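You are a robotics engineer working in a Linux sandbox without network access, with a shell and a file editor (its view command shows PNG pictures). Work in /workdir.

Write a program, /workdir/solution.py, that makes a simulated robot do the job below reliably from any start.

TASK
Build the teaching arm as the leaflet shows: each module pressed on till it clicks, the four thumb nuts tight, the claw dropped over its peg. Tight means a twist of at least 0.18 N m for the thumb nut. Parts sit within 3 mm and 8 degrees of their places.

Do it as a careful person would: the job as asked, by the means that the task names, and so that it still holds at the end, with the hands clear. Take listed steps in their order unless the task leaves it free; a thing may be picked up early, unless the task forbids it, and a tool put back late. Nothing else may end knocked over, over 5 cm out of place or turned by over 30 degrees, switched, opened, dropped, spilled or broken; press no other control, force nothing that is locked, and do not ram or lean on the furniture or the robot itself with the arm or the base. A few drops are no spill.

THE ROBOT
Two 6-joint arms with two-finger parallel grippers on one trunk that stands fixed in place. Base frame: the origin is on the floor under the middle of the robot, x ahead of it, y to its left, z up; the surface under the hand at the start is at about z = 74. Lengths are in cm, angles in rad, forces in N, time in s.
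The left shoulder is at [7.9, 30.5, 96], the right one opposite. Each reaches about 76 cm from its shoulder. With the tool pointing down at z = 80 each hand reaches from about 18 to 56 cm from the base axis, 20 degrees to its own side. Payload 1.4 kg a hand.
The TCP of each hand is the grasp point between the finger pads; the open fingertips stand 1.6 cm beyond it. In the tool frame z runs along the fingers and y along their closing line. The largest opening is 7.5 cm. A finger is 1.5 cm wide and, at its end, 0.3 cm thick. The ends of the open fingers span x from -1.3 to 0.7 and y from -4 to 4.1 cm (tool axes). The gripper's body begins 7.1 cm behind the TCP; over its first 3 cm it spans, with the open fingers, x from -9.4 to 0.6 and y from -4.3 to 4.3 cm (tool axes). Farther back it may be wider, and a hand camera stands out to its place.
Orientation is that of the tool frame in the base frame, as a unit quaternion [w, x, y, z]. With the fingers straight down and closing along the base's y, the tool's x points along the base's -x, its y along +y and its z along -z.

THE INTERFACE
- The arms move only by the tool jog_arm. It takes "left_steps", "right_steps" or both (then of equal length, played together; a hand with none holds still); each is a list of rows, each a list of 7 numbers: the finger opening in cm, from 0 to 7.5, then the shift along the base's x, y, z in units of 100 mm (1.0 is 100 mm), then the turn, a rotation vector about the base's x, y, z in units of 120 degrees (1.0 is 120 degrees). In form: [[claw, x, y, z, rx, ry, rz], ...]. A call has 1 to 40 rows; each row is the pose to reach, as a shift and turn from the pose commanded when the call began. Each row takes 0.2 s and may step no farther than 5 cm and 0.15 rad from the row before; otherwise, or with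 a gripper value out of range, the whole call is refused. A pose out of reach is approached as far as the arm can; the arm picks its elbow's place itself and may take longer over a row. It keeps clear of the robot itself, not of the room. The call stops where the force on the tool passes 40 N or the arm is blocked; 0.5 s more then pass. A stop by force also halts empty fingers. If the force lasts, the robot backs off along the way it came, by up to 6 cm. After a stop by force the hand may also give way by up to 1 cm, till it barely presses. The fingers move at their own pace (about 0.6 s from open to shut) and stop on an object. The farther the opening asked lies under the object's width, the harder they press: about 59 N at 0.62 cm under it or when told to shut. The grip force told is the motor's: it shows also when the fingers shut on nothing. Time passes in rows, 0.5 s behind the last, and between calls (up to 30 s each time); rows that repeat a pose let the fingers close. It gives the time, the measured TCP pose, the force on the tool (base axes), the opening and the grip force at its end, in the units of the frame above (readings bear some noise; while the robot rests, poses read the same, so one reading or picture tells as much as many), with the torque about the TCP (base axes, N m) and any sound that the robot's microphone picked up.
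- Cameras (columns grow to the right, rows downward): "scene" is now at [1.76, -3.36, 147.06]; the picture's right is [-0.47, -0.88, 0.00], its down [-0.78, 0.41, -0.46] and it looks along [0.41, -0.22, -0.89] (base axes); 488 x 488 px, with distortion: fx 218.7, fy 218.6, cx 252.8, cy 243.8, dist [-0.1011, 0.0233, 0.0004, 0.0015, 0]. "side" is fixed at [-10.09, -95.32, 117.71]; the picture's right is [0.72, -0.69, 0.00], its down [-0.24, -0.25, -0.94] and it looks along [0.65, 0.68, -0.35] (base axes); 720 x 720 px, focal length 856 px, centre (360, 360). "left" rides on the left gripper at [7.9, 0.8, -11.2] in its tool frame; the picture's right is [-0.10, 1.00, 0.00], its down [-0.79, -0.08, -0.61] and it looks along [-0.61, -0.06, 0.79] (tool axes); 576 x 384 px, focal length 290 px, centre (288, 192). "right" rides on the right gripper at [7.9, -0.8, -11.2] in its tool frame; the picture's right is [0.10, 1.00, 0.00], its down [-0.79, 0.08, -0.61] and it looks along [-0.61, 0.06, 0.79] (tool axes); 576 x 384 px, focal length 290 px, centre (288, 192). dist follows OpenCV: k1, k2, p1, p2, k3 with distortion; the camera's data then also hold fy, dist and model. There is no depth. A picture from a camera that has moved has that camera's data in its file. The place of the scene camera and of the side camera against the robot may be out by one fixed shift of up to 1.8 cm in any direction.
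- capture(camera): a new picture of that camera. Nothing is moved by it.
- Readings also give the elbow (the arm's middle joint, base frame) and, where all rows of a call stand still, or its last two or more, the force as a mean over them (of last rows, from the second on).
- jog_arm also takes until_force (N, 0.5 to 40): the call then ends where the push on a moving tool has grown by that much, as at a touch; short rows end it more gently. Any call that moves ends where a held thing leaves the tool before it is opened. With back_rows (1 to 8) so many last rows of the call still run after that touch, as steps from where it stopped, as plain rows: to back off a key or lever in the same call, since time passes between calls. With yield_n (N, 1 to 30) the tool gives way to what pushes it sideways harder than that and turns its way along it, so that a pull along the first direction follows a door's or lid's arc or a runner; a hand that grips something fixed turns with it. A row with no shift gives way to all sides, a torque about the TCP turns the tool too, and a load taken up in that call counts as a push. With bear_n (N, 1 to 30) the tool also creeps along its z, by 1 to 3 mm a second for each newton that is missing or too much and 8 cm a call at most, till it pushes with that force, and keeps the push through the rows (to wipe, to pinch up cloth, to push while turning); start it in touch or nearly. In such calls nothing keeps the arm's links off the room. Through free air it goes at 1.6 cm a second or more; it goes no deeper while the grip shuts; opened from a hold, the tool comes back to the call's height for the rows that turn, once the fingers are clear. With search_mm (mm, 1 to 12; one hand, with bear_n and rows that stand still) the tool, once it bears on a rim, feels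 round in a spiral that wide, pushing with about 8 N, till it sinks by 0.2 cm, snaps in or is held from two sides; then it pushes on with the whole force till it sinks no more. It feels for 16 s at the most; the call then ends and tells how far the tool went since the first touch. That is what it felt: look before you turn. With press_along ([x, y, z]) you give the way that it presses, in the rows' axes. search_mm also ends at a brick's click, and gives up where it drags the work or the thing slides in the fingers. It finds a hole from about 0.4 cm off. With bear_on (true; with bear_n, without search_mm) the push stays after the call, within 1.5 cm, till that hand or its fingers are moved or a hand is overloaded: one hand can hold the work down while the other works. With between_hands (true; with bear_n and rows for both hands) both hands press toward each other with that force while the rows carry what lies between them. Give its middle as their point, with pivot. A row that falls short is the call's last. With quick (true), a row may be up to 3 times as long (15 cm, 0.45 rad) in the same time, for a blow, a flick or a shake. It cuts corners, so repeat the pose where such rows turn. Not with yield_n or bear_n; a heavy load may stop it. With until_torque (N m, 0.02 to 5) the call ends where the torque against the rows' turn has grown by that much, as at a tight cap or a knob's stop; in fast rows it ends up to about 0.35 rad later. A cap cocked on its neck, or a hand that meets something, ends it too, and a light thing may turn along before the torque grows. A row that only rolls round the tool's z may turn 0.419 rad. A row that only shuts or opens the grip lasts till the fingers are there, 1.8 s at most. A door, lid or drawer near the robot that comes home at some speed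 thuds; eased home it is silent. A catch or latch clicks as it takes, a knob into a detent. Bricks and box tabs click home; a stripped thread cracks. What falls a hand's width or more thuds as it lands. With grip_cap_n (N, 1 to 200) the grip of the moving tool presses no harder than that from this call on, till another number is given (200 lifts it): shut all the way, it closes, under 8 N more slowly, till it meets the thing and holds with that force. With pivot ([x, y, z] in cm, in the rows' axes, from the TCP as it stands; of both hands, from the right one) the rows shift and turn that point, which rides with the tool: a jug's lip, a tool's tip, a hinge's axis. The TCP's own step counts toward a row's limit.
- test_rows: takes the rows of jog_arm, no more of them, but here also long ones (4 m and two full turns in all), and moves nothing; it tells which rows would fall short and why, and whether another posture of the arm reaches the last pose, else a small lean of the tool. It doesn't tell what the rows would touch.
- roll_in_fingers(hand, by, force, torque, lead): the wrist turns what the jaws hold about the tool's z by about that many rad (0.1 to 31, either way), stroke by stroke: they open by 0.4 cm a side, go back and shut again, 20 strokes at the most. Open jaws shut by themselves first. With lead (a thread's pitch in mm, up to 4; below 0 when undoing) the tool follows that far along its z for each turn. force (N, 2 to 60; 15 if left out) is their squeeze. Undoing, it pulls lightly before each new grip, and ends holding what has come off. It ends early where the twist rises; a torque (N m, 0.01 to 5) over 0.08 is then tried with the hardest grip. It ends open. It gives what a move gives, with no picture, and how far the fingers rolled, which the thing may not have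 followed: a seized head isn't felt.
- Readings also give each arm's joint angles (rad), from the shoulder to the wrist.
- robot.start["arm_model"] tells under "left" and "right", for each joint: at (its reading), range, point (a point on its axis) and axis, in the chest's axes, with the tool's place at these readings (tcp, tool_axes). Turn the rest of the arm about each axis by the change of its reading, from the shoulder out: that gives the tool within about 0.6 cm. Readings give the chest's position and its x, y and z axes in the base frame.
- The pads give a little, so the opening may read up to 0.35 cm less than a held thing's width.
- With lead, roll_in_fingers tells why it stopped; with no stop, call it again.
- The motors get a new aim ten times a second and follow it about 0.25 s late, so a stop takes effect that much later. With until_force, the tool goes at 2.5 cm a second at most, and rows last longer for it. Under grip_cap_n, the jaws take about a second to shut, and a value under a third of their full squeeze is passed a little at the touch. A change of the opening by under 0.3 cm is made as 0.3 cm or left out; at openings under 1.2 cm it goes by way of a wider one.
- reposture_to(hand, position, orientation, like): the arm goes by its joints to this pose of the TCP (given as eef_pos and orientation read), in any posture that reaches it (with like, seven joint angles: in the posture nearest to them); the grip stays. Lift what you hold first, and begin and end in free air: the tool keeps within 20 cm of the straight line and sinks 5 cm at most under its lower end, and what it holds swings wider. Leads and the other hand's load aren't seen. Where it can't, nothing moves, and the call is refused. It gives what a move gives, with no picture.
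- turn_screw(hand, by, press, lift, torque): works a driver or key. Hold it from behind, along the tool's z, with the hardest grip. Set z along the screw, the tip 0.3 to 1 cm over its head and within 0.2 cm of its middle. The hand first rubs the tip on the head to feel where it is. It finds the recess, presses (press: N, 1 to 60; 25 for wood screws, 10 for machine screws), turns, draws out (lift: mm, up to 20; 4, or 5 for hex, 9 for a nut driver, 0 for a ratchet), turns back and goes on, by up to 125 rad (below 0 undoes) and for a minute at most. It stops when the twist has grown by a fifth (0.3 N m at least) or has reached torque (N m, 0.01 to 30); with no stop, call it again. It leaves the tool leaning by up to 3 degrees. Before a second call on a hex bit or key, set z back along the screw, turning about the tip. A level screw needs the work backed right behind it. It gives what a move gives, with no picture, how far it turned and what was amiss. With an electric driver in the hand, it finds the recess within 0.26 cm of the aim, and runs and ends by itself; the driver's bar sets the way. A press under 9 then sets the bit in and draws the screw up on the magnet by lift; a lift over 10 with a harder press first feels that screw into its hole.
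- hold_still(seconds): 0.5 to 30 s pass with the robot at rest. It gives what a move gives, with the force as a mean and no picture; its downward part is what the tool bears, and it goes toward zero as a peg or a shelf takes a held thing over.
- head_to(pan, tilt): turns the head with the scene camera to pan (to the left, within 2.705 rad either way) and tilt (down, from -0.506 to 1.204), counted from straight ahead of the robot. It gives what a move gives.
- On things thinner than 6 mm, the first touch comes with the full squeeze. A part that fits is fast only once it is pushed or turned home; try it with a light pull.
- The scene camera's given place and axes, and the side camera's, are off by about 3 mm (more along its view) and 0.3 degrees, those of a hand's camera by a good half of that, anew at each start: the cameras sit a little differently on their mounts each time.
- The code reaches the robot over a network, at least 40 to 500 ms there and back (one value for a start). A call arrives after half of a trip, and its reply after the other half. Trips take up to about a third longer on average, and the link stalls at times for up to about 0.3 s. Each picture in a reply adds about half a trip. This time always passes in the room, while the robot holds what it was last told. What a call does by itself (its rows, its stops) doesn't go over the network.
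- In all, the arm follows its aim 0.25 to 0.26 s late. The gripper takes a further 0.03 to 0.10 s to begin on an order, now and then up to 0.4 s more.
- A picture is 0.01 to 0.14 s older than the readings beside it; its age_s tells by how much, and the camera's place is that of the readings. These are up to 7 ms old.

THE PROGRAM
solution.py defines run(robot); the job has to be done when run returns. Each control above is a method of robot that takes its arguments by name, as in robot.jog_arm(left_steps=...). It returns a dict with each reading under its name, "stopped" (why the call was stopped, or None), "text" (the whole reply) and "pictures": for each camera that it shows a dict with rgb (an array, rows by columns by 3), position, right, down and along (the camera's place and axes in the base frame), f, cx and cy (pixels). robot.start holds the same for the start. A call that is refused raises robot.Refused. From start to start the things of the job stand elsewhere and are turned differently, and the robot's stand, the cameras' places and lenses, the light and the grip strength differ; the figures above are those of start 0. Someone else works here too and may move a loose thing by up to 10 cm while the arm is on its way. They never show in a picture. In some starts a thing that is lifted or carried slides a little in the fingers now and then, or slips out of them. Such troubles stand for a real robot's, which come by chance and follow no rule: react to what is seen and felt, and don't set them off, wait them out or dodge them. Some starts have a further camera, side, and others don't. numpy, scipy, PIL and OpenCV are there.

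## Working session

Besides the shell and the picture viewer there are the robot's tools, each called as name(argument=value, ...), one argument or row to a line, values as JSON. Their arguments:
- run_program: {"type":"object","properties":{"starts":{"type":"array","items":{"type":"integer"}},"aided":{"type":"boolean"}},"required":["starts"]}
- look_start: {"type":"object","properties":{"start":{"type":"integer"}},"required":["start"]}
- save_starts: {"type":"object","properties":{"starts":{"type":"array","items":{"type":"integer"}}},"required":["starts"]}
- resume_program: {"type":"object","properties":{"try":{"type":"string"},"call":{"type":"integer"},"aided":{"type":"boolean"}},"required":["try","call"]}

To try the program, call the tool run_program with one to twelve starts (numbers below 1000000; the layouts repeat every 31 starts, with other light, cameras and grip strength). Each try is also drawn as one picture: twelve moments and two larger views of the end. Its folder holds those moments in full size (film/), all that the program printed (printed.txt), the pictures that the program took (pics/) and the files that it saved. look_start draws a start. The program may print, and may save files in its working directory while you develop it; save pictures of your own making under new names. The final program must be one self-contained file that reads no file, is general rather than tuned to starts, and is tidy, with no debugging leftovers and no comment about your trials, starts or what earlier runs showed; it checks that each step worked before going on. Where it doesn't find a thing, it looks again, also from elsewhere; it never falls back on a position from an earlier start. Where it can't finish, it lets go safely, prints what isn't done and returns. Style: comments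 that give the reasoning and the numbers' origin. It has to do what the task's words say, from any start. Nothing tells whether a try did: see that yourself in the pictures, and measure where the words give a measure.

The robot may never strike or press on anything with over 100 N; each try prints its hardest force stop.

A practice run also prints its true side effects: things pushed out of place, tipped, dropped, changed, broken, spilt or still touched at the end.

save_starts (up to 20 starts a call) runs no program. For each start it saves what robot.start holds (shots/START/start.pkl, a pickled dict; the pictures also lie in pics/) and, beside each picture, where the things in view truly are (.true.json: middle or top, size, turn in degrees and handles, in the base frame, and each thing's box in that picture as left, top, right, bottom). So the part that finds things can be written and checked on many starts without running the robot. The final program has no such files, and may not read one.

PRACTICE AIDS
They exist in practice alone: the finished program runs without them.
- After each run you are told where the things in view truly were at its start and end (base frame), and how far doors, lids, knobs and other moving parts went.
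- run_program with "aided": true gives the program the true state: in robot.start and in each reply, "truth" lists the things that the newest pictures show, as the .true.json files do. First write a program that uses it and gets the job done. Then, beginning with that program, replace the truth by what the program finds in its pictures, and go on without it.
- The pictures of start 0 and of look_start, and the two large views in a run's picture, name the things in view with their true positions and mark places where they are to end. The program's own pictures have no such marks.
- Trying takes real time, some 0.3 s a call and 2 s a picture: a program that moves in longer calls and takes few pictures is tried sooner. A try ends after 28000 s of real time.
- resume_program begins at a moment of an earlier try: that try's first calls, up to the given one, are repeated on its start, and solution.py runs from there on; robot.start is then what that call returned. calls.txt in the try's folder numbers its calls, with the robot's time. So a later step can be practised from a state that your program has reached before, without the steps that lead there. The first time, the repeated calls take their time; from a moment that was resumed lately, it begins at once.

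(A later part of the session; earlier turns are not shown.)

```bash
cd /workdir; sed -n 1,400p src/h_job.py
```

```text
# ---------------------------------------------------------------- setting a part on

class Hunt:
    """Where a socket may truly take its peg, given where it was seen to stand on the rim."""

    STEP = .02
    GRID = np.stack(np.meshgrid(*[np.arange(-15, 16) * STEP] * 2), -1)
    PLAY = .06          # the clearance of the kit's joints, and about the scatter of a move

    def __init__(self, cov):
        self.odds = np.exp(-.5 * (self.GRID @ np.linalg.inv(cov) * self.GRID).sum(-1))

    def missed(self, at):
        self.odds *= 1 - .75 * np.exp(-(abs(self.GRID - at).max(-1) / self.PLAY) ** 4)

    def best(self):
        chance = cv2.GaussianBlur(self.odds, (0, 0), self.PLAY / self.STEP)
        return self.GRID.reshape(-1, 2)[chance.argmax()]


def watch(world, arm, touched=False):
    """A picture with a part in the hand. A touch bends the arm in ways that it doesn't read."""
    thing, kalman = arm.held, world.kalman
    kalman.loosen(thing, [.01, .005, .01, .1 * DEG, .25 * DEG, .1 * DEG])
    if touched:
        kalman.loosen(arm.tool, spread6(.08, .08, .25, .25))
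        kalman.loosen(world['base'], spread6(.03, 0, 0, .2))
    view = arm.capture()
    return view, world.follow_held(arm, view)


def let_go(arm, opening, distance, rest=None, ease=None):
    """Opens and draws back along the fingers from the pose rest, after easing to a command."""
    arm.held = None
    rest, ease = arm.tool.pose if rest is None else rest, arm.aim if ease is None else ease
    poses = np.array(arm.line([back(rest, distance)], 1.1, start=rest))
    rows = [ease] * 3 + arm.rows_for(poses[arm.room(arm.joints_for(poses)) > -.05])
    arm.jog(rows + rows[-1:], [arm.opening] * 2 + [opening] * (len(rows) - 1))
    arm.unsettle(0)


class Fitting:
    """Sets the part that a hand holds onto its seat."""

    # Blur makes the held part look a little larger, and so nearer to the camera, than it is.
    NEARER = .04

    def __init__(self, world, part, plan, engaged):
        self.world, self.part, self.plan, self.arm = world, part, plan, plan.arm
        self.thing, self.host = world[part.name], world[part.host]
        self.seat = part.seat @ plan.spin
        self.aside = np.zeros(2)
        # Whether the part is on its peg, and the pose and command at which the hand leaves it.
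        self.engaged, self.rest, self.ease = engaged, None, None

    def in_hand(self):
        ray = unit(self.thing.local[:3, 3] - self.arm.camera.local[:3, 3])
        return pose(self.NEARER * ray) @ self.thing.local

    def goal(self, height, aside=None, twist=0.):
        """The tool's pose that has the part this high over its seat."""
        aside = self.aside if aside is None else aside
        return (self.host.pose @ pose((*aside, height)) @ self.seat @ pose(yaw=twist)
                @ inv(self.in_hand()))

    def see(self, touched=False):
        """The part's shift from its seat, from a new picture."""
        view, supports = watch(self.world, self.arm, touched)
        if not touched:
            self.world.confirm(self.arm, view, supports, self.world['base'])
        if self.thing.support < .3 and not self.engaged:
            raise Setback('it does not show in the hand')
        T = inv(self.host.pose) @ self.arm.tool.pose @ self.in_hand()
        log('  see', sys._getframe(1).f_code.co_name, 'T' if touched else 'F', fmt(step_between(self.seat, T)), 'F', self.arm.force, 'aim', self.aside, 'ray', unit(move(inv(self.host.pose), self.thing.pose[:3, 3]) - move(inv(self.host.pose), self.arm.camera.pose[:3, 3])))   #DEV
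        return T[:3, 3] - self.seat[:3, 3]

    def bear(self, force):
        return self.arm.give(-UP * force, self.thing.pose[:3, 3])

    def enter(self):
        """Gets the socket over its peg: aims by eye, lowers, and tries again after a miss.

        The joints have no chamfer and little more play than a move of the arm scatters.
        """
        arm, depth = self.arm, self.part.depth
        self.see()
        hunt = None
        for _ in range(12):
            # Coming from above leaves the joints' friction as it will be on the way down.
            over = [self.goal(depth + 1.2)] if hunt else []
            for _ in range(3):
                arm.steer(*over, self.goal(depth + .7), stride=.6)
                # In free air the joints' friction reads as 4 N at the most.
                if arm.force[2] > 9:
                    self.world.kalman.loosen(self.thing, [.4, .03, .4, DEG, 10 * DEG, DEG])
                    raise Setback('it meets something on its way down')
                over, shift = [], self.see()
                if np.linalg.norm(shift[:2] - self.aside) < .35 and shift[2] > depth + .2:
                    break
            if not hunt:
                slopes = self.thing.within(self.host)[1][:2]
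                hunt = Hunt(2 * slopes @ self.world.kalman.cov @ slopes.T + .04 ** 2 * np.eye(2))
            arm.steer(self.goal(depth + .45), self.goal(depth - .45), stride=.2, free=False)
            for may_slide in (self.plan.grip.hold.width > 1.38, False):
                shift = self.see(touched=True)
                if self.part.clicks and -.18 <= shift[2] - depth < -.05:
                    # A push fit can hold it up just inside the socket, where it looks as on the rim.
                    rows = arm.rows_for([self.goal(depth - .45, .7 * shift[:2])])
                    arm.jog([rows[0] + self.bear(6)] * 2)
                    shift = self.see(touched=True)
                if self.is_in(shift):
                    return
                if shift[2] < depth + .15:
                    hunt.missed(shift[:2])
                self.aside = hunt.best()
                if not may_slide or shift[2] > depth + .35:
                    break
                self.slide(shift[:2])
        raise Setback('it does not go onto its seat')

    def is_in(self, shift):
        if self.part.kind == 'nut':
            return self.over_stud(shift) and self.catch_thread(shift)
        self.engaged = shift[2] < self.part.depth - .18 and np.linalg.norm(shift[:2]) < .35
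        if self.engaged:
            self.aside = .7 * shift[:2]
        return self.engaged

    def slide(self, start):
        """Drags the part from the rim across the socket's place and back, bearing on it lightly.

        The soft arm winds up by about half a centimetre before the part follows.
        """
        way = self.aside - start
        far = np.linalg.norm(way) + .55
        spots = [start + unit(way) * s for s in np.r_[np.arange(.1, far, .11), far, far]]
        poses = [self.goal(self.part.depth - .1, spot) for spot in spots + [self.aside]]
        self.arm.jog([q + self.bear(3.5) for q in self.arm.rows_for(poses)])

    def over_stud(self, shift):
        """A picture tells least about distance, so only the miss across the line of sight counts."""
        miss = shift - UP * min(shift[2], self.part.depth)
        sight = unit((self.thing.pose - self.arm.camera.pose)[:3, 3]) @ self.host.pose[:3, :3]
        return miss[2] < .2 and np.linalg.norm(np.cross(miss, sight)) < .12

    def catch_thread(self, shift):
        """Gives the nut its first turn, and tries with a light pull whether it has taken."""
        arm, aside, low = self.arm, .7 * shift[:2], shift[2] - .1
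        rows = arm.rows_for([self.goal(low, aside, FIRST_TURN * k / 7) for k in range(1, 8)])
        self.engaged, self.rest, self.ease = True, self.goal(low, aside, FIRST_TURN), rows[-1]
        arm.jog([q + self.bear(4) for q in rows + rows[-1:]])
        height = self.see(touched=True)[2]
        # Its faces look alike, but the thread takes from only one; else it slides down the stud.
        if height < self.part.depth / 2:
            self.engaged, self.thing.local = False, self.thing.shape.overturned(self.thing.local)
            raise Setback('it is upside down', blame=False)
        # This raises a loose nut by about 0.4 cm.
        arm.jog([arm.rows_for([raised(self.rest, .16)])[0] - self.bear(3.5)] * 2)
        self.engaged = self.see(touched=True)[2] < height + .15
        return self.engaged

    def push(self):
        """Pushes the part home: till it clicks, or as hard as its kind needs."""
        arm, part = self.arm, self.part
        # The stiffest click takes 24 N, and the arm stops by itself at 40 N.
        enough = {'spacer': 0, 'claw': 0, 'deck': 8, 'battery': 20}.get(part.kind, 29)
        for _ in range(4):
            self.rest = self.goal(0)
            rows = arm.rows_for(arm.line([self.rest], .45))
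            # Friction leaves the hand bearing a little at that command, so it can't undo a click.
            self.ease, rows = rows[-1], [q + self.bear(2.5) for q in rows]
            force, goal = 2.5, min(enough, 20) + 2
            while goal < 56:
                rows += [self.ease + self.bear(f) for f in np.arange(goal, force, -6)[::-1]]
                arm.jog(rows + rows[-1:])
                log('  push', goal, arm.force, arm.clicks, fmt(step_between(self.rest, arm.tool.pose)))   #DEV
                if arm.clicks or arm.force[2] > enough - 1 or enough < 10:
                    break
                if arm.force[2] < 8 and arm.tool.pose[2, 3] < self.rest[2, 3] - 1.2:
                    self.engaged = self.world['base'].found = False
                    raise Setback('there is nothing under it')
                rows, force, goal = [], goal, goal + np.clip(enough + 2 - arm.force[2], 3, 8)
            if arm.clicks:
                return
            if enough > 10:
                arm.jog([self.ease + self.bear(4)] * 2)
            shift = self.see(touched=True)
            # A spacer drops the last bit by itself.
            if shift[2] < (.7 if part.kind == 'spacer' else .13) and not part.clicks:
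                return
            if shift[2] < .13 and self.holds_fast():
                return
            if shift[2] > part.depth - .1:
                self.engaged = False
                break
            self.wiggle(shift[2])
        raise Setback('it does not go home')

    def holds_fast(self):
        self.arm.jog([self.arm.rows_for([self.goal(.15)])[0] - self.bear(2.5)] * 3)
        return self.see(touched=True)[2] < .15

    def wiggle(self, height):
        """Frees a part that sticks on its way down."""
        angles = np.arange(1, 17) * np.pi / 4
        poses = [self.goal(height - .1, .3 * np.array([np.cos(a), np.sin(a)]), DEG * np.sin(a / 2))
                 for a in angles] + [self.goal(height - .1, np.zeros(2))]
        self.arm.jog([q + self.bear(5) for q in self.arm.rows_for(poses)])
        self.aside = np.zeros(2)

    def leave(self, height, doubt):
        """Lets go of the part on its peg, and looks at how high it has stayed."""
        thing = self.thing
        thing.rest_on(self.host, raised(self.seat, height), spread6(.07, doubt, .7, 1.5))
        self.world.kalman.loosen(self.world['base'], spread6(.1, 0, 0, .6))
        let_go(self.arm, self.plan.release, self.plan.grip.standoff - 1, self.rest, self.ease)
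        support = self.world.study(self.arm, self.arm.capture()).get(thing, SURE)
        log('  released', fmt(step_between(self.seat, thing.local)), round(float(support), 2), 'clicks', self.arm.clicks)   #DEV
        # A click is proof enough, and a spacer can't leave its stud.
        if support < .3 and not self.arm.clicks and self.part.kind != 'spacer':
            thing.found = False
            raise Setback('it does not show on its seat')

    def run(self):
        arm, part = self.arm, self.part
        arm.clicks = 0
        try:
            if not self.engaged:
                self.enter()
            if part.kind != 'nut':
                self.push()
        except Setback:
            # Moving off with a part that is on its peg would drag the whole base along.
            if self.engaged:
                self.rest = self.ease = None
                self.thing.fitted = part.kind in ('nut', 'spacer') or arm.clicks > 0
                self.leave({'nut': part.depth, 'spacer': 0}.get(part.kind, part.depth / 2), .3)
            else:
                arm.steer(raised(arm.tool.pose, 2.), free=False)
            raise
        self.thing.fitted = True
        self.leave(part.depth - .08 if part.kind == 'nut' else 0, .15)


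# ---------------------------------------------------------------- running a nut down

class Tightening:
    """Turns a nut that has caught its thread, stroke by stroke, till it is tight.

    The pads slip on the nut at about 0.012 N m for each newton of squeeze. That limits the twist
    to less than what would turn the whole base on the table (about 0.6 N m).
    """

    WIDTH, OPEN = 2.45, 4.4
    # A free nut reads up to 0.13 N m from the joints' friction; tight is 0.18 more than that.
    FREE, TIGHT = .17, .33
    # In long sweeps the joints trail their commands by this much more than in small steps.
    FRICTION = 1.8

    def __init__(self, world, part, swing, squeeze):
        self.world, self.part, self.swing, self.arm = world, part, swing, swing.arm
        self.nut, self.squeeze, self.firm = world[part.name], squeeze, 40
        self.middle = self.heading = (swing.first + swing.last) / 2

    def height(self):
        return self.nut.local[2, 3] - self.part.seat[2, 3]

    def at(self, heading):
        """The tool's pose; while the nut stands high there is room to take it lower down."""
        seat = raised(self.part.seat, max(self.height(), 0) / 2)
        return self.swing.at(move(self.world['base'].pose, seat[:3, 3]), heading)

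    def arc(self, end):
        """The rows that swing the hand on to this heading."""
        count = int(np.ceil(abs(end - self.heading) / self.swing.stride))
        headings, self.heading = np.linspace(self.heading, end, count + 1), end
        return self.arm.rows_for(self.at(headings), self.FRICTION)

    def see(self):
        """Takes a picture; returns how far the hand is from where it should be."""
        world, arm = self.world, self.arm
        world.kalman.loosen(self.nut, spread6(.005, .05, .1, 0))
        world.kalman.loosen(arm.tool, spread6(.08, .08, .25, .25))
        world.kalman.loosen(world['base'], spread6(.1, 0, 0, .6))
        view = arm.capture()
        world.confirm(arm, view, world.study(arm, view), world['base'])
        log('  nut %.2f'%self.height(), 'F', arm.force, 'off', fmt(step_between(self.at(self.heading), arm.tool.pose)), 'base', world['base'].pose[:2, 3], '%.1f'%(yaw_of(world['base'].pose) / DEG), 'offset', arm.offset / DEG)   #DEV
        return np.linalg.norm(step_between(self.at(self.heading), arm.tool.pose)[:3])

    def come_in(self):
        """Comes along the fingers from free air, which shows what the commands are off by."""
        arm = self.arm
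        arm.steer(back(self.at(self.heading), 4.5), back(self.at(self.heading), 2.5), stride=1.2)
        arm.steer(self.at(self.heading), free=False)

    def return_to(self, heading):
        """Opens, swings back and sees that the fingers stand on either side of the nut's axis.

        A tilted fingertip reaches down beside the nut only with one corner, so half a centimetre
        off it would squeeze the nut's rim and ride up on it.
        """
        arm = self.arm
        rows = self.arc(heading)
        arm.jog([arm.aim] + rows[1:] + rows[-1:], self.OPEN, quick=True)
        for attempt in range(6):
            miss = self.see()
            if miss > .8 or miss > .35 and attempt == 2:
                self.come_in()
                continue
            arm.offset += .6 * (arm.aim - arm.q - arm.drag - arm.offset)
            if miss < .35:
                return
            arm.steer(self.at(heading), free=False)
        raise Setback('the fingers do not come to stand beside it')

    def turn_to(self, heading, force, **manner):
        """Grips and turns; returns the twist at the end. The squeeze is full 0.62 cm under."""
        arm, rows = self.arm, self.arc(heading)
        opening = self.WIDTH - .62 * force / self.squeeze
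        arm.jog(rows[:1] + rows + rows[-1:], [self.OPEN] + [opening] * (len(rows) + 1), quick=True,
                **manner)
        log('  turned', 'tq', arm.torque, 'grip', arm.squeeze, arm.gap, 'F', arm.force, 'off', fmt(step_between(self.at(self.heading), arm.tool.pose)))   #DEV
        return arm.torque[2]

    def stroke(self):
        """One long turn with a light grip; returns whether the nut may have come to its seat.

        Pads that slip on it for long would walk off it, so a rising twist ends the turn.
        """
        arm, low = self.arm, self.height() < .2
        self.return_to(self.swing.first)
        try:
            twist = self.turn_to(self.swing.last, 27, **({'until_torque': .12} if low else {}))
        except Stopped:
            turned = yaw_of(arm.tool.pose @ inv(self.at(self.middle)))
            log('  stopped at', round(turned / DEG), 'tq', arm.torque, 'grip', arm.squeeze, arm.gap, 'F', arm.force)   #DEV
            self.heading = self.middle + turned
            return True
        return arm.squeeze < 7 or low and twist > self.FREE

    def prove(self):
        """Turns on in small steps with a firmer grip; returns whether it twice reads tight."""
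        self.return_to(self.middle + 15 * DEG)
        twists = [0, self.turn_to(self.middle + 5 * DEG, self.firm)]
        if self.arm.squeeze < self.firm / 4:
            self.nut.found = False
            raise Setback('the fingers have missed it')
        while sorted(twists)[-2] < self.TIGHT and len(twists) < 9 and self.heading > self.swing.last:
            if len(twists) > 3 and max(twists) < self.FREE:
                break
            self.arm.jog(self.arc(self.heading - 5 * DEG)[1:])
            twists.append(self.arm.torque[2])
        log('  prove', self.firm, np.array(twists), self.arm.squeeze)   #DEV
        twist = sorted(twists)[-2]
        # In between, it is the pads that slip.
        self.firm += 8 * (.22 < twist < self.TIGHT)
        return twist >= self.TIGHT

    def run_down(self):
        sweep, unproved = self.swing.first - self.swing.last, 0
        # Twice the six turns of the thread are allowed for.
        for _ in range(int(24 * np.pi / sweep)):
            # The pictures give the height to about a turn of the 1 mm thread.
            unproved += sweep * (self.height() < .13)
            if self.stroke() or unproved > 2 * np.pi:
                unproved = 0
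                if self.prove():
                    return True
        return False

    def visit(self, work):
        """Comes to the nut, does the work and draws back."""
        self.see()
        try:
            self.come_in()
            return work()
        finally:
            # Opening before anything else, as the least turn back would slacken it.
            self.arm.opening = self.OPEN
            let_go(self.arm, self.OPEN, 3.5)

    def run(self):
        """A nut can bind short of its seat and be free again after it has been let go.

        So it has to prove tight on a further visit, and on three if it still looks high.
        """
        for _ in range(4):
            if not self.visit(self.run_down):
                break
            if all(self.visit(self.prove) for _ in range(1 if self.height() < .07 else 3)):
                return
        raise Setback('it does not get tight')


# ---------------------------------------------------------------- the job

class Job:
    def __init__(self, robot):
```

```bash
cd /workdir; sed -n 400,750p src/h_job.py
```

```text
    def __init__(self, robot):
        self.robot, self.world = robot, World(robot)
        self.chance, self.failures = np.random.default_rng(0), 0
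        # Each hand's full squeeze, the arm that last moved, and the latest grip with its gap.
        self.squeeze, self.last_arm, self.grip, self.gap = {}, None, None, 0.
        self.done = []

    @property
    def troubles(self):
        """The last two come of sums on a picture or a plan that has nothing in it."""
        return Setback, self.robot.Refused, ValueError, IndexError

    def whim(self, count):
        return self.chance.uniform(0, .5 * min(self.failures, 3), count)

    # ---- getting about

    def park(self, arm):
        side = np.sign(arm.foot[1])
        T = pose((30, 42 * side, 99), tool_axes(20 * DEG * side, 5 * DEG))
        if np.linalg.norm(step_between(T, arm.tool.pose)[:3]) > 11:
            travel(self.world, arm, arm.inverse(T))

    def bring(self, arm, q, opening=None):
        for other in self.world.arms:
            if other is not arm:
                self.park(other)
        travel(self.world, arm, q, opening)
        self.last_arm = arm

    def view_of(self, arm, spot, **how):
        """A picture of a spot, or None if the arm can't get one."""
        q = vantage(self.world, arm, np.array(spot, float), **how)
        if q is None:
            return None
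        self.bring(arm, q, WIDEST)
        return arm.capture()

    # ---- finding

    def survey(self):
        """Finds the base, then photographs the table to both sides of it."""
        world = self.world
        right, left = world.arms
        for y in (-12, -35, 5, -55):
            view = self.view_of(right, (50, y, TABLE_Z))
            world.take_tint(right, [view])
            merit, T = world.sight_base(right, view)
            if merit > .25:
                break
        else:
            raise Setback('the base is not to be seen')
        shots = [(right, view)]
        for arm, offsets in ((right, ((14, -8), (16, -32), (-6, -14), (-6, -34))),
                             (left, ((0, 0), (14, 16), (16, 36), (-6, 14), (-6, 36)))):
            for offset in offsets:
                view = self.view_of(arm, (*(T[:2, 3] + offset), TABLE_Z))
                shots += [(arm, view)] if view else []
        world.survey(shots)
        for name in SOUGHT:
            if not world[name].known:
                try:
                    self.seek(world[name])
                except Setback as setback:
                    print(f'{setback}; it will be sought again later')

    def seek(self, thing):
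        """Looks for a lost thing: around its last place from several sides, then everywhere."""
        world = self.world
        thing = next(t for t in thing.chain()[::-1] if not t.found)
        base, last = world['base'].pose[:3, 3], thing.pose[:3, 3]
        views = []
        if last.any():
            views = [(last, 17, 0), ((*last[:2], TABLE_Z), 23, .6), ((*last[:2], TABLE_Z), 23, -.6)]
        spots = [base + (dx, dy, 0) for dx in (-14, 2, 18) for dy in (-42, -21, 0, 21, 42)]
        spots.sort(key=lambda spot: np.linalg.norm(spot - last))
        views += [(spot, 20, swing) for swing in (0, .6) for spot in spots]
        log('SEEK', thing.name, last)   #DEV
        for spot, height, swing in views:
            shot = self.look_at(spot, height=height, swing=swing)
            if not shot:
                continue
            if thing.name in ('base', 'tray'):
                found = world.relock(*shot, thing) or world.find(thing, [shot])
            else:
                found = world.relock(*shot, thing) or world.find(thing, [shot], range(6), ASTRAY)
                found = found and (thing.parent or self.examine(thing))
            if found:
                return
        raise Setback(f'the {thing.name} is not to be seen')

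    def look_at(self, spot, **how):
        """The nearer arm and its picture of a spot, or None."""
        arm = min(self.world.arms, key=lambda arm: np.linalg.norm(arm.foot - spot))
        view = self.view_of(arm, spot, **how)
        if view:
            self.world.study(arm, view)
        return view and (arm, view)

    def examine(self, thing):
        """Takes close-ups from three sides, as one picture doesn't tell how a fallen part lies."""
        world, spot = self.world, move(thing.pose, thing.shape.middle)
        thing.found = False
        shots = [self.look_at(spot, height=12, swing=swing) for swing in (-.8, .8, 0)]
        shots = [shot for shot in shots if shot]
        self._ex = thing.name, [(arm.side, view.n) for arm, view in shots], spot; dump(self, f'x{ROBOT.n}_{thing.kind}.pkl')   #DEV
        if shots and not world.find(thing, shots, range(6), .68, spot):
            world.find(thing, shots, range(6), LIKELY, spot, propped=thing.kind not in ROUND)
        if thing.found:   #DEV
            log('   examined', thing.name, rest_of(thing.pose), thing.pose[:3, 3], round(lean_of(thing.pose) / DEG, 1))   #DEV
        return thing.found

    # ---- handling

    def pick(self, part, plan):
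        world, arm, grip = self.world, plan.arm, plan.grip
        thing, planned = world[part.name], world[part.name].pose
        standoff = grip.standoff
        self.bring(arm, arm.joints_for(back(planned @ grip.pose, standoff)), plan.opening)
        for far in (True, False):
            view = arm.capture()
            world.confirm(arm, view, world.study(arm, view), thing)
            if far and part.kind == 'disc' and thing.parent is None:
                world.read_peg(arm, view, thing)
            moved = step_between(planned, thing.pose)
            log('  approach', fmt(step_between(arm.tool.pose, thing.pose @ grip.pose)), 'moved', fmt(moved))   #DEV
            if np.linalg.norm(moved[:3]) > 2 or np.linalg.norm(moved[3:]) > 12 * DEG:
                raise Setback('it lies elsewhere than thought', blame=False)
            if far:
                arm.steer(*(back(thing.pose @ grip.pose, d) for d in (standoff - .8, 2.2)), stride=1.2)
        rows = arm.rows_for(arm.line([back(thing.pose @ grip.pose, d) for d in (1.5, 0)], .8))
        arm.jog(rows + rows[-1:] * 3, [plan.opening] * (len(rows) + 1) + [0, 0])
        log('  gripped', arm.gap, arm.squeeze, arm.force, fmt(step_between(arm.tool.pose, thing.pose @ grip.pose)))   #DEV
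        self.gap = arm.gap
        if not grip.hold.width - grip.hold.boss - .43 < self.gap < grip.width + .27:
            self.world.kalman.loosen(thing, spread6(.5, .1, 2, 8))
            let_go(arm, plan.opening, standoff)
            raise Setback(f'the fingers met something {self.gap:.1f} cm wide')
        self.squeeze[arm] = arm.squeeze
        if world['stand'].parent is thing:
            world['stand'].attach(None)
        thing.attach(arm.tool)
        arm.held, self.grip, thing.support, thing.fitted = thing, grip, 0, False
        self.square_up(arm, thing, grip)

    def lift(self, arm, rise):
        world, thing = self.world, arm.held
        arm.steer(raised(arm.tool.pose, rise), stride=1.2)
        world.kalman.loosen(thing, [.04, .01, .04, .1 * DEG, .4 * DEG, .1 * DEG])
        before = thing.local   #DEV
        watch(world, arm)
        log('  lifted', fmt(step_between(before, thing.local)), round(float(thing.support), 2), arm.gap)   #DEV

    def square_up(self, arm, thing, grip):
        """Feeds in that shutting the fingers has centred the part and laid it flat to the pads."""
        kalman, flat_sided = self.world.kalman, grip.hold.closing is not None
        yaw = 6 if flat_sided else 2 if thing.kind == 'disc' else 0
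        # Pads that have missed a boss hold the part by the middle of its body.
        centre = grip.centre * [arm.gap > grip.hold.width - .43, 1, 1]
        # A part that is met askew either turns to the pads or stays wedged by its corners.
        if grip.skew and arm.gap < grip.hold.width + .1:
            thing.local = thing.local @ pose(centre, yaw=grip.skew) @ pose(-centre)
        elif grip.skew:
            flat_sided = False
        kalman.loosen(thing, [.05 + .4 * abs(grip.skew), .4, .03, 2 * DEG, .7 * DEG, yaw * DEG],
                      thing.local[:3, :3] @ grip.faces)
        T, slopes = thing.within(arm.tool)
        lever = T[:3, :3] @ centre
        rows = [(slopes[:3] - cross_matrix(lever) @ slopes[3:])[1]]
        residuals, spread = [-(T[:3, 3] + lever)[1]], [.04]
        for axis in grip.faces.T[[2, 0] if flat_sided else [2]]:
            along = T[:3, :3] @ axis
            rows.append(-(cross_matrix(along) @ slopes[3:])[1])
            residuals.append(-along[1])
            spread.append(.4 * DEG)
        kalman.observe(np.array(rows), np.array(residuals), spread)

    def put_down(self, arm, spot, opening):
        """Sets the held part on the table, feeling for it."""
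        world, thing = self.world, arm.held
        self.bring(arm, arm.joints_for(raised(spot, 2.5) @ inv(thing.local)))
        watch(world, arm)
        arm.steer(raised(spot, .7) @ inv(thing.local), stride=.7)
        unloaded = arm.force[2]
        for height in (-.1, -.4, -.7, -1.):
            arm.steer(raised(spot, height) @ inv(thing.local), stride=.3, free=False)
            log('  down', height, arm.force, unloaded)   #DEV
            if arm.force[2] > unloaded + 3:
                break
        thing.rest_on(None, thing.shape.on_table(thing.pose), spread6(.3, .03, .2, 3))
        let_go(arm, opening, self.grip.standoff)
        view = arm.capture()
        world.confirm(arm, view, world.study(arm, view), thing)

    def relay(self, part, spot, plan):
        """Takes a part to another spot on the table."""
        thing = self.world[part.name]
        self.pick(part, plan)
        self.lift(plan.arm, 3.5)
        arrival = spot @ plan.spin @ plan.grip.pose @ thing.local
        self.put_down(plan.arm, thing.shape.on_table(arrival), plan.release)

    def set_aside(self, arm):
        """Puts the held part on a free spot that leaves the hand room, lying as it does now."""
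        thing = arm.held
        spots = free_spots(self.world, thing, rest_of(thing.pose))
        grasps = spots @ inv(thing.local)
        rooms = [(*hand_room(self.world, arm, thing, [raised(grasps[k], .4)], self.grip, 2.5, (1.4,)),
                  spots[k]) for k in np.argsort(strain(arm, grasps, 3.5))[:40]]
        opening, _, spot = max(rooms, key=lambda room: min(room[1], .1))
        self.put_down(arm, spot, opening)

    def free_hands(self):
        """After a setback: sets down what a hand still holds, and draws the hands back."""
        world = self.world
        for arm in world.arms:
            thing = arm.held
            if thing:
                arm.jog([arm.aim] * 2)
            if thing and arm.gap < .3:
                # It has slipped out, and lies somewhere below.
                thing.rest_on(None, thing.shape.on_table(thing.pose), spread6(1, .05, .5, 6))
                arm.held, thing.found = None, False
            elif thing:
                if arm.gap < self.gap - 1:
                    # It has slipped, and the fingers have caught it by its narrower top.
                    top = thing.pose[2, 3] + thing.shape.extent(thing.pose[2, :3])[1]
                    fall = max(0, top - move(arm.tool.pose, PAD)[2] - .7)
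                    thing.local = inv(arm.tool.pose) @ raised(thing.pose, -fall)
                self.set_aside(arm)
            elif clearance(world, arm, arm.q, arm.gap)[0] < .5:
                let_go(arm, max(arm.opening, min(arm.gap + 1.2, WIDEST)), 4)

    # ---- one part after another

    def shift_of(self, part):
        """How far a part is from its seat."""
        T = inv(self.world[part.host].pose) @ self.world[part.name].pose
        return T[:3, 3] - part.seat[:3, 3]

    def is_on(self, part):
        """Only what was pushed home counts: a part that falls onto its seat merely looks so."""
        fast = part.clicks or part.kind == 'nut'
        return self.world[part.name].fitted and abs(self.shift_of(part)).max() < (1.2 if fast else .3)

    def stand_up(self, part):
        thing = self.world[part.name]
        for _ in range(4):
            righting = rest_of(thing.pose) and plan_righting(self.world, part, thing.pose, self.whim)
            if righting:
                log('===== righting', part.name, rest_of(thing.pose), rest_of(righting[0]))   #DEV
                self.relay(part, *righting)
        if rest_of(thing.pose):
            raise Setback('it lies toppled over')

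    def set_on(self, part):
        """Takes a part to its seat, by way of the table where that gives a much better grip."""
        world, thing = self.world, self.world[part.name]
        self.stand_up(part)
        *aside, height = self.shift_of(part)
        over_seat = np.linalg.norm(aside) < .5
        engaged = over_seat and thing.parent is world[part.host] and height < part.depth - .1
        for _ in range(3):
            target = world[part.host].pose @ part.seat
            plan = plan_move(world, part, thing.pose, target, True, self.whim)
            cost = plan.cost if plan else np.inf
            stopover = cost > 1.6 and not over_seat and plan_stopover(
                world, part, thing.pose, target, self.whim)
            if not stopover or stopover[0] + 1.2 > cost:
                break
            _, spot, plan = stopover
            log('===== stopover', part.name, plan.arm.side, round(plan.grip.heading / DEG), round(plan.grip.tilt / DEG), round(plan.grip.skew / DEG), 'cost %.1f -> %.1f' % (cost, stopover[0]), spot[:2, 3])   #DEV
            self.relay(part, spot, plan)
            plan = None
        if not plan:
            raise Setback('no hand can take it to its seat')
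        log('=====', part.name, plan.arm.side, round(plan.grip.heading / DEG), round(plan.grip.tilt / DEG), 'cost %.1f' % plan.cost, plan.opening, plan.release)   #DEV
        self.pick(part, plan)
        fitting = Fitting(world, part, plan, engaged)
        if not engaged:
            self.lift(plan.arm, max(3.5, over_seat * (part.depth + 2 - height)))
            self.bring(plan.arm, plan.arm.joints_for(fitting.goal(part.depth + 2)))
        fitting.run()

    def tighten(self, part):
        world = self.world
        swing = plan_swing(world, world[part.name], (world['base'].pose @ part.seat)[:3, 3],
                           Tightening.OPEN, self.last_arm)
        arm = swing.arm
        log('===== strokes', part.name, arm.side, 'tilt', round(swing.grip.tilt / DEG), 'sweep', round((swing.first - swing.last) / DEG), 'secs', round(swing.seconds()))   #DEV
        dump(self, f'j{ROBOT.n}_tig{part.name[-1]}.pkl')   #DEV
        tightening = Tightening(world, part, swing, self.squeeze.get(arm, 55.))
        self.bring(arm, arm.joints_for(back(tightening.at(tightening.heading), 4.5)), Tightening.OPEN)
        tightening.run()

    def fit(self, part):
        """Gets one part on, starting afresh after each setback. Returns whether it is on."""
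        thing, self.failures = self.world[part.name], 0
        for attempt in range(14):
            try:
                if attempt:
                    self.free_hands()
                for needed in (self.world['base'], thing):
                    while not needed.known:
                        self.seek(needed)
                if not self.is_on(part):
                    self.set_on(part)
                if self.is_on(part):
                    thing.attach(self.world[part.host])
                    if part.kind == 'nut':
                        self.tighten(part)
                    return True
            except self.troubles as setback:
                print(f'{part.name}: {setback}')
                log('SETBACK', part.name, setback, '|', ' '.join(f'{f.name}:{f.lineno}' for f in traceback.extract_tb(setback.__traceback__)))   #DEV
                self.failures += getattr(setback, 'blame', True)
                if self.failures > 4:
                    break
                # Repeated trouble may mean that it doesn't lie the way it seems to.
                thing.found &= self.failures < 2 or thing.parent is not None
        return False

    def run(self):
        try:
            self.survey()
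            self.build()
        except self.troubles as setback:
            print(setback)
            log(traceback.format_exc())   #DEV
        self.finish()

    def build(self):
        for part in PARTS[len(self.done):]:
            dump(self, f'j{ROBOT.n}_{part.name[:3] + part.name[-1]}.pkl')   #DEV
            if not self.fit(part):
                break
            self.done.append(part)

    def finish(self):
        """Lets go of everything, takes the hands clear and says what is not done."""
        for step in (self.free_hands, *(lambda arm=arm: self.park(arm) for arm in self.world.arms)):
            try:
                step()
            except self.troubles as setback:
                print(setback)
        missing = [part.name for part in PARTS if part not in self.done]
        print('Not done: ' + ', '.join(missing) if missing else 'The teaching arm is built.')
        log('END', missing)   #DEV
```

```bash
cd /workdir; grep -n "def follow_held" -A28 old/src_037a/f_world.py; grep -n "def relock" -A22 old/src_037a/f_world.py; grep -n "^PAD\|PAD =" src/*.py; cat dev/t_slip.py; cat dev/ed.py
```

```text
115:    def follow_held(self, arm, view):
116-        """As study, allowing that the thing in the hand has slid along the pads."""
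117-        thing, before = arm.held, self.kalman.save()
118-        supports = self.study(arm, view)
119-        # With too few of its edges in sight, a wrong place would do as well as the right one.
120-        if thing not in supports:
121-            return supports
122-        if supports[thing] < max(SURE, .88 * thing.support):
123-            steady = self.kalman.save()
124-            self.kalman.restore(before)
125-            slide = np.array([.4, .03, .4, DEG, 10 * DEG, DEG])
126-            self.kalman.loosen(thing, slide)
127-            slid = self.study(arm, view)
128-            if slid.get(thing, 0) < ASTRAY and self.relock(arm, view, thing, 2 * slide):
129-                slid = self.study(arm, view)
130-            if slid.get(thing, 0) > max(SURE - .05, supports[thing] + .04):
131-                log('   SLID', fmt(step_between(before[1][self.kalman.members.index(thing)]['local'], thing.local)), supports.get(thing), slid[thing])   #DEV
132-                supports = slid
133-            else:
134-                self.kalman.restore(steady)
135-        thing.support = supports[thing]
136-        return supports
137-
138-    # ---- searching
139-
140-    def evidence(self, arm, view, but=()):
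141-        return Evidence(view, arm.camera.pose,
142-                        [(t.shape, t.pose) for t in self.known(but)] + arm.hand_items())
143-
182:    def relock(self, arm, view, thing, spread=None):
183-        """Catches a thing that is a little farther off than its edges can be followed."""
184-        spread = spread6(1, .3 if thing.parent else 0, 0, 8) if spread is None else spread
185-        saved, shape = self.kalman.save(), self.whole_shape(thing)
186-        axes = thing.parent.pose[:3, :3] if thing.parent else np.eye(3)
187-        steps = np.diag(np.hypot(spread, spread6(0, .3, 0, 0))) @ np.kron(np.eye(2), axes.T)
188-        poses = np.array([nudged(thing.pose, step)
189-                          for step in np.random.default_rng(0).normal(size=(400, 6)) @ steps])
190-        _, T = best_pose([self.evidence(arm, view, self.family(thing))], shape, poses, steps / 2)
191-        seen = inv(arm.camera.pose) @ T
192-        self.kalman.loosen(thing, spread)
193-        if thing is not arm.held:
194-            self.kalman.loosen(arm, .1 * np.array(arm.ERROR_SPREAD))
195-        thing.found = True
196-        thing.insist(arm.camera, seen, [.2, .2, .6] + [4 * DEG] * 3)
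197-        return self.accept(arm, view, thing, saved, SURE)
198-
199-    def find(self, arm, view, thing, rests=(0,), least=SURE, close_ups=()):
200-        """Searches the picture for a thing that has been moved and lies in one of these ways.
201-
202-        Given the evidence of close-ups, it searches these, and only around the thing's last place.
203-        """
204-        saved, last = self.kalman.save(), thing.pose
src/g_plan.py:127:PAD = np.array([-.4, 0, .9])        # the middle of a fingertip's pad, in the tool frame
from tools import *
import re
for d in sorted(sum([glob.glob(f'/workdir/runs/{r}_*') for r in sys.argv[1:]],[])):
    T=open(d+'/log.txt').read(); L=None
    C=open(d+'/calls.txt').read().split('\n')
    for m in re.finditer(r'\[(\d+) (\d+)s\] SETBACK (.*?) stopped in row (\d+) \((\w+) hand\): the held thing left.*?\| (.*)',T):
        n=int(m[1]); 
        lift=re.findall(r'\[(\d+) (\d+)s\]   gripped',T[:m.start()])[-1]
        rest=T[m.end():]
        sk=re.search(r'SEEK .*?\[(.*?)\]',rest); ex=re.search(r'(examined .*?\[(.*?)\] (\S+))|=====',rest)
        nxt=re.findall(r'===== (righting|stopover)?',rest)[:4]
        print(d[-12:],n,m[3],'row',m[4],'t',int(m[2])-int(lift[1]),m[6].split()[-3].split(':')[0],'| at',sk and ' '.join(sk[1].split()),'| ex',ex and ex[2] and ' '.join(ex[2].split()),ex and ex[3])
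def sub(f,a,b):
    p='/workdir/src/'+f; s=open(p).read(); assert s.count(a)==1,(f,a[:70],s.count(a)); open(p,'w').write(s.replace(a,b))
def cut(f,a,z,b):
    """replace from the start of a up to (not including) z"""
    p='/workdir/src/'+f; s=open(p).read(); assert s.count(a)==1,(f,a[:70],s.count(a)); i=s.index(a); j=s.index(z,i+len(a)); open(p,'w').write(s[:i]+b+s[j:])
```

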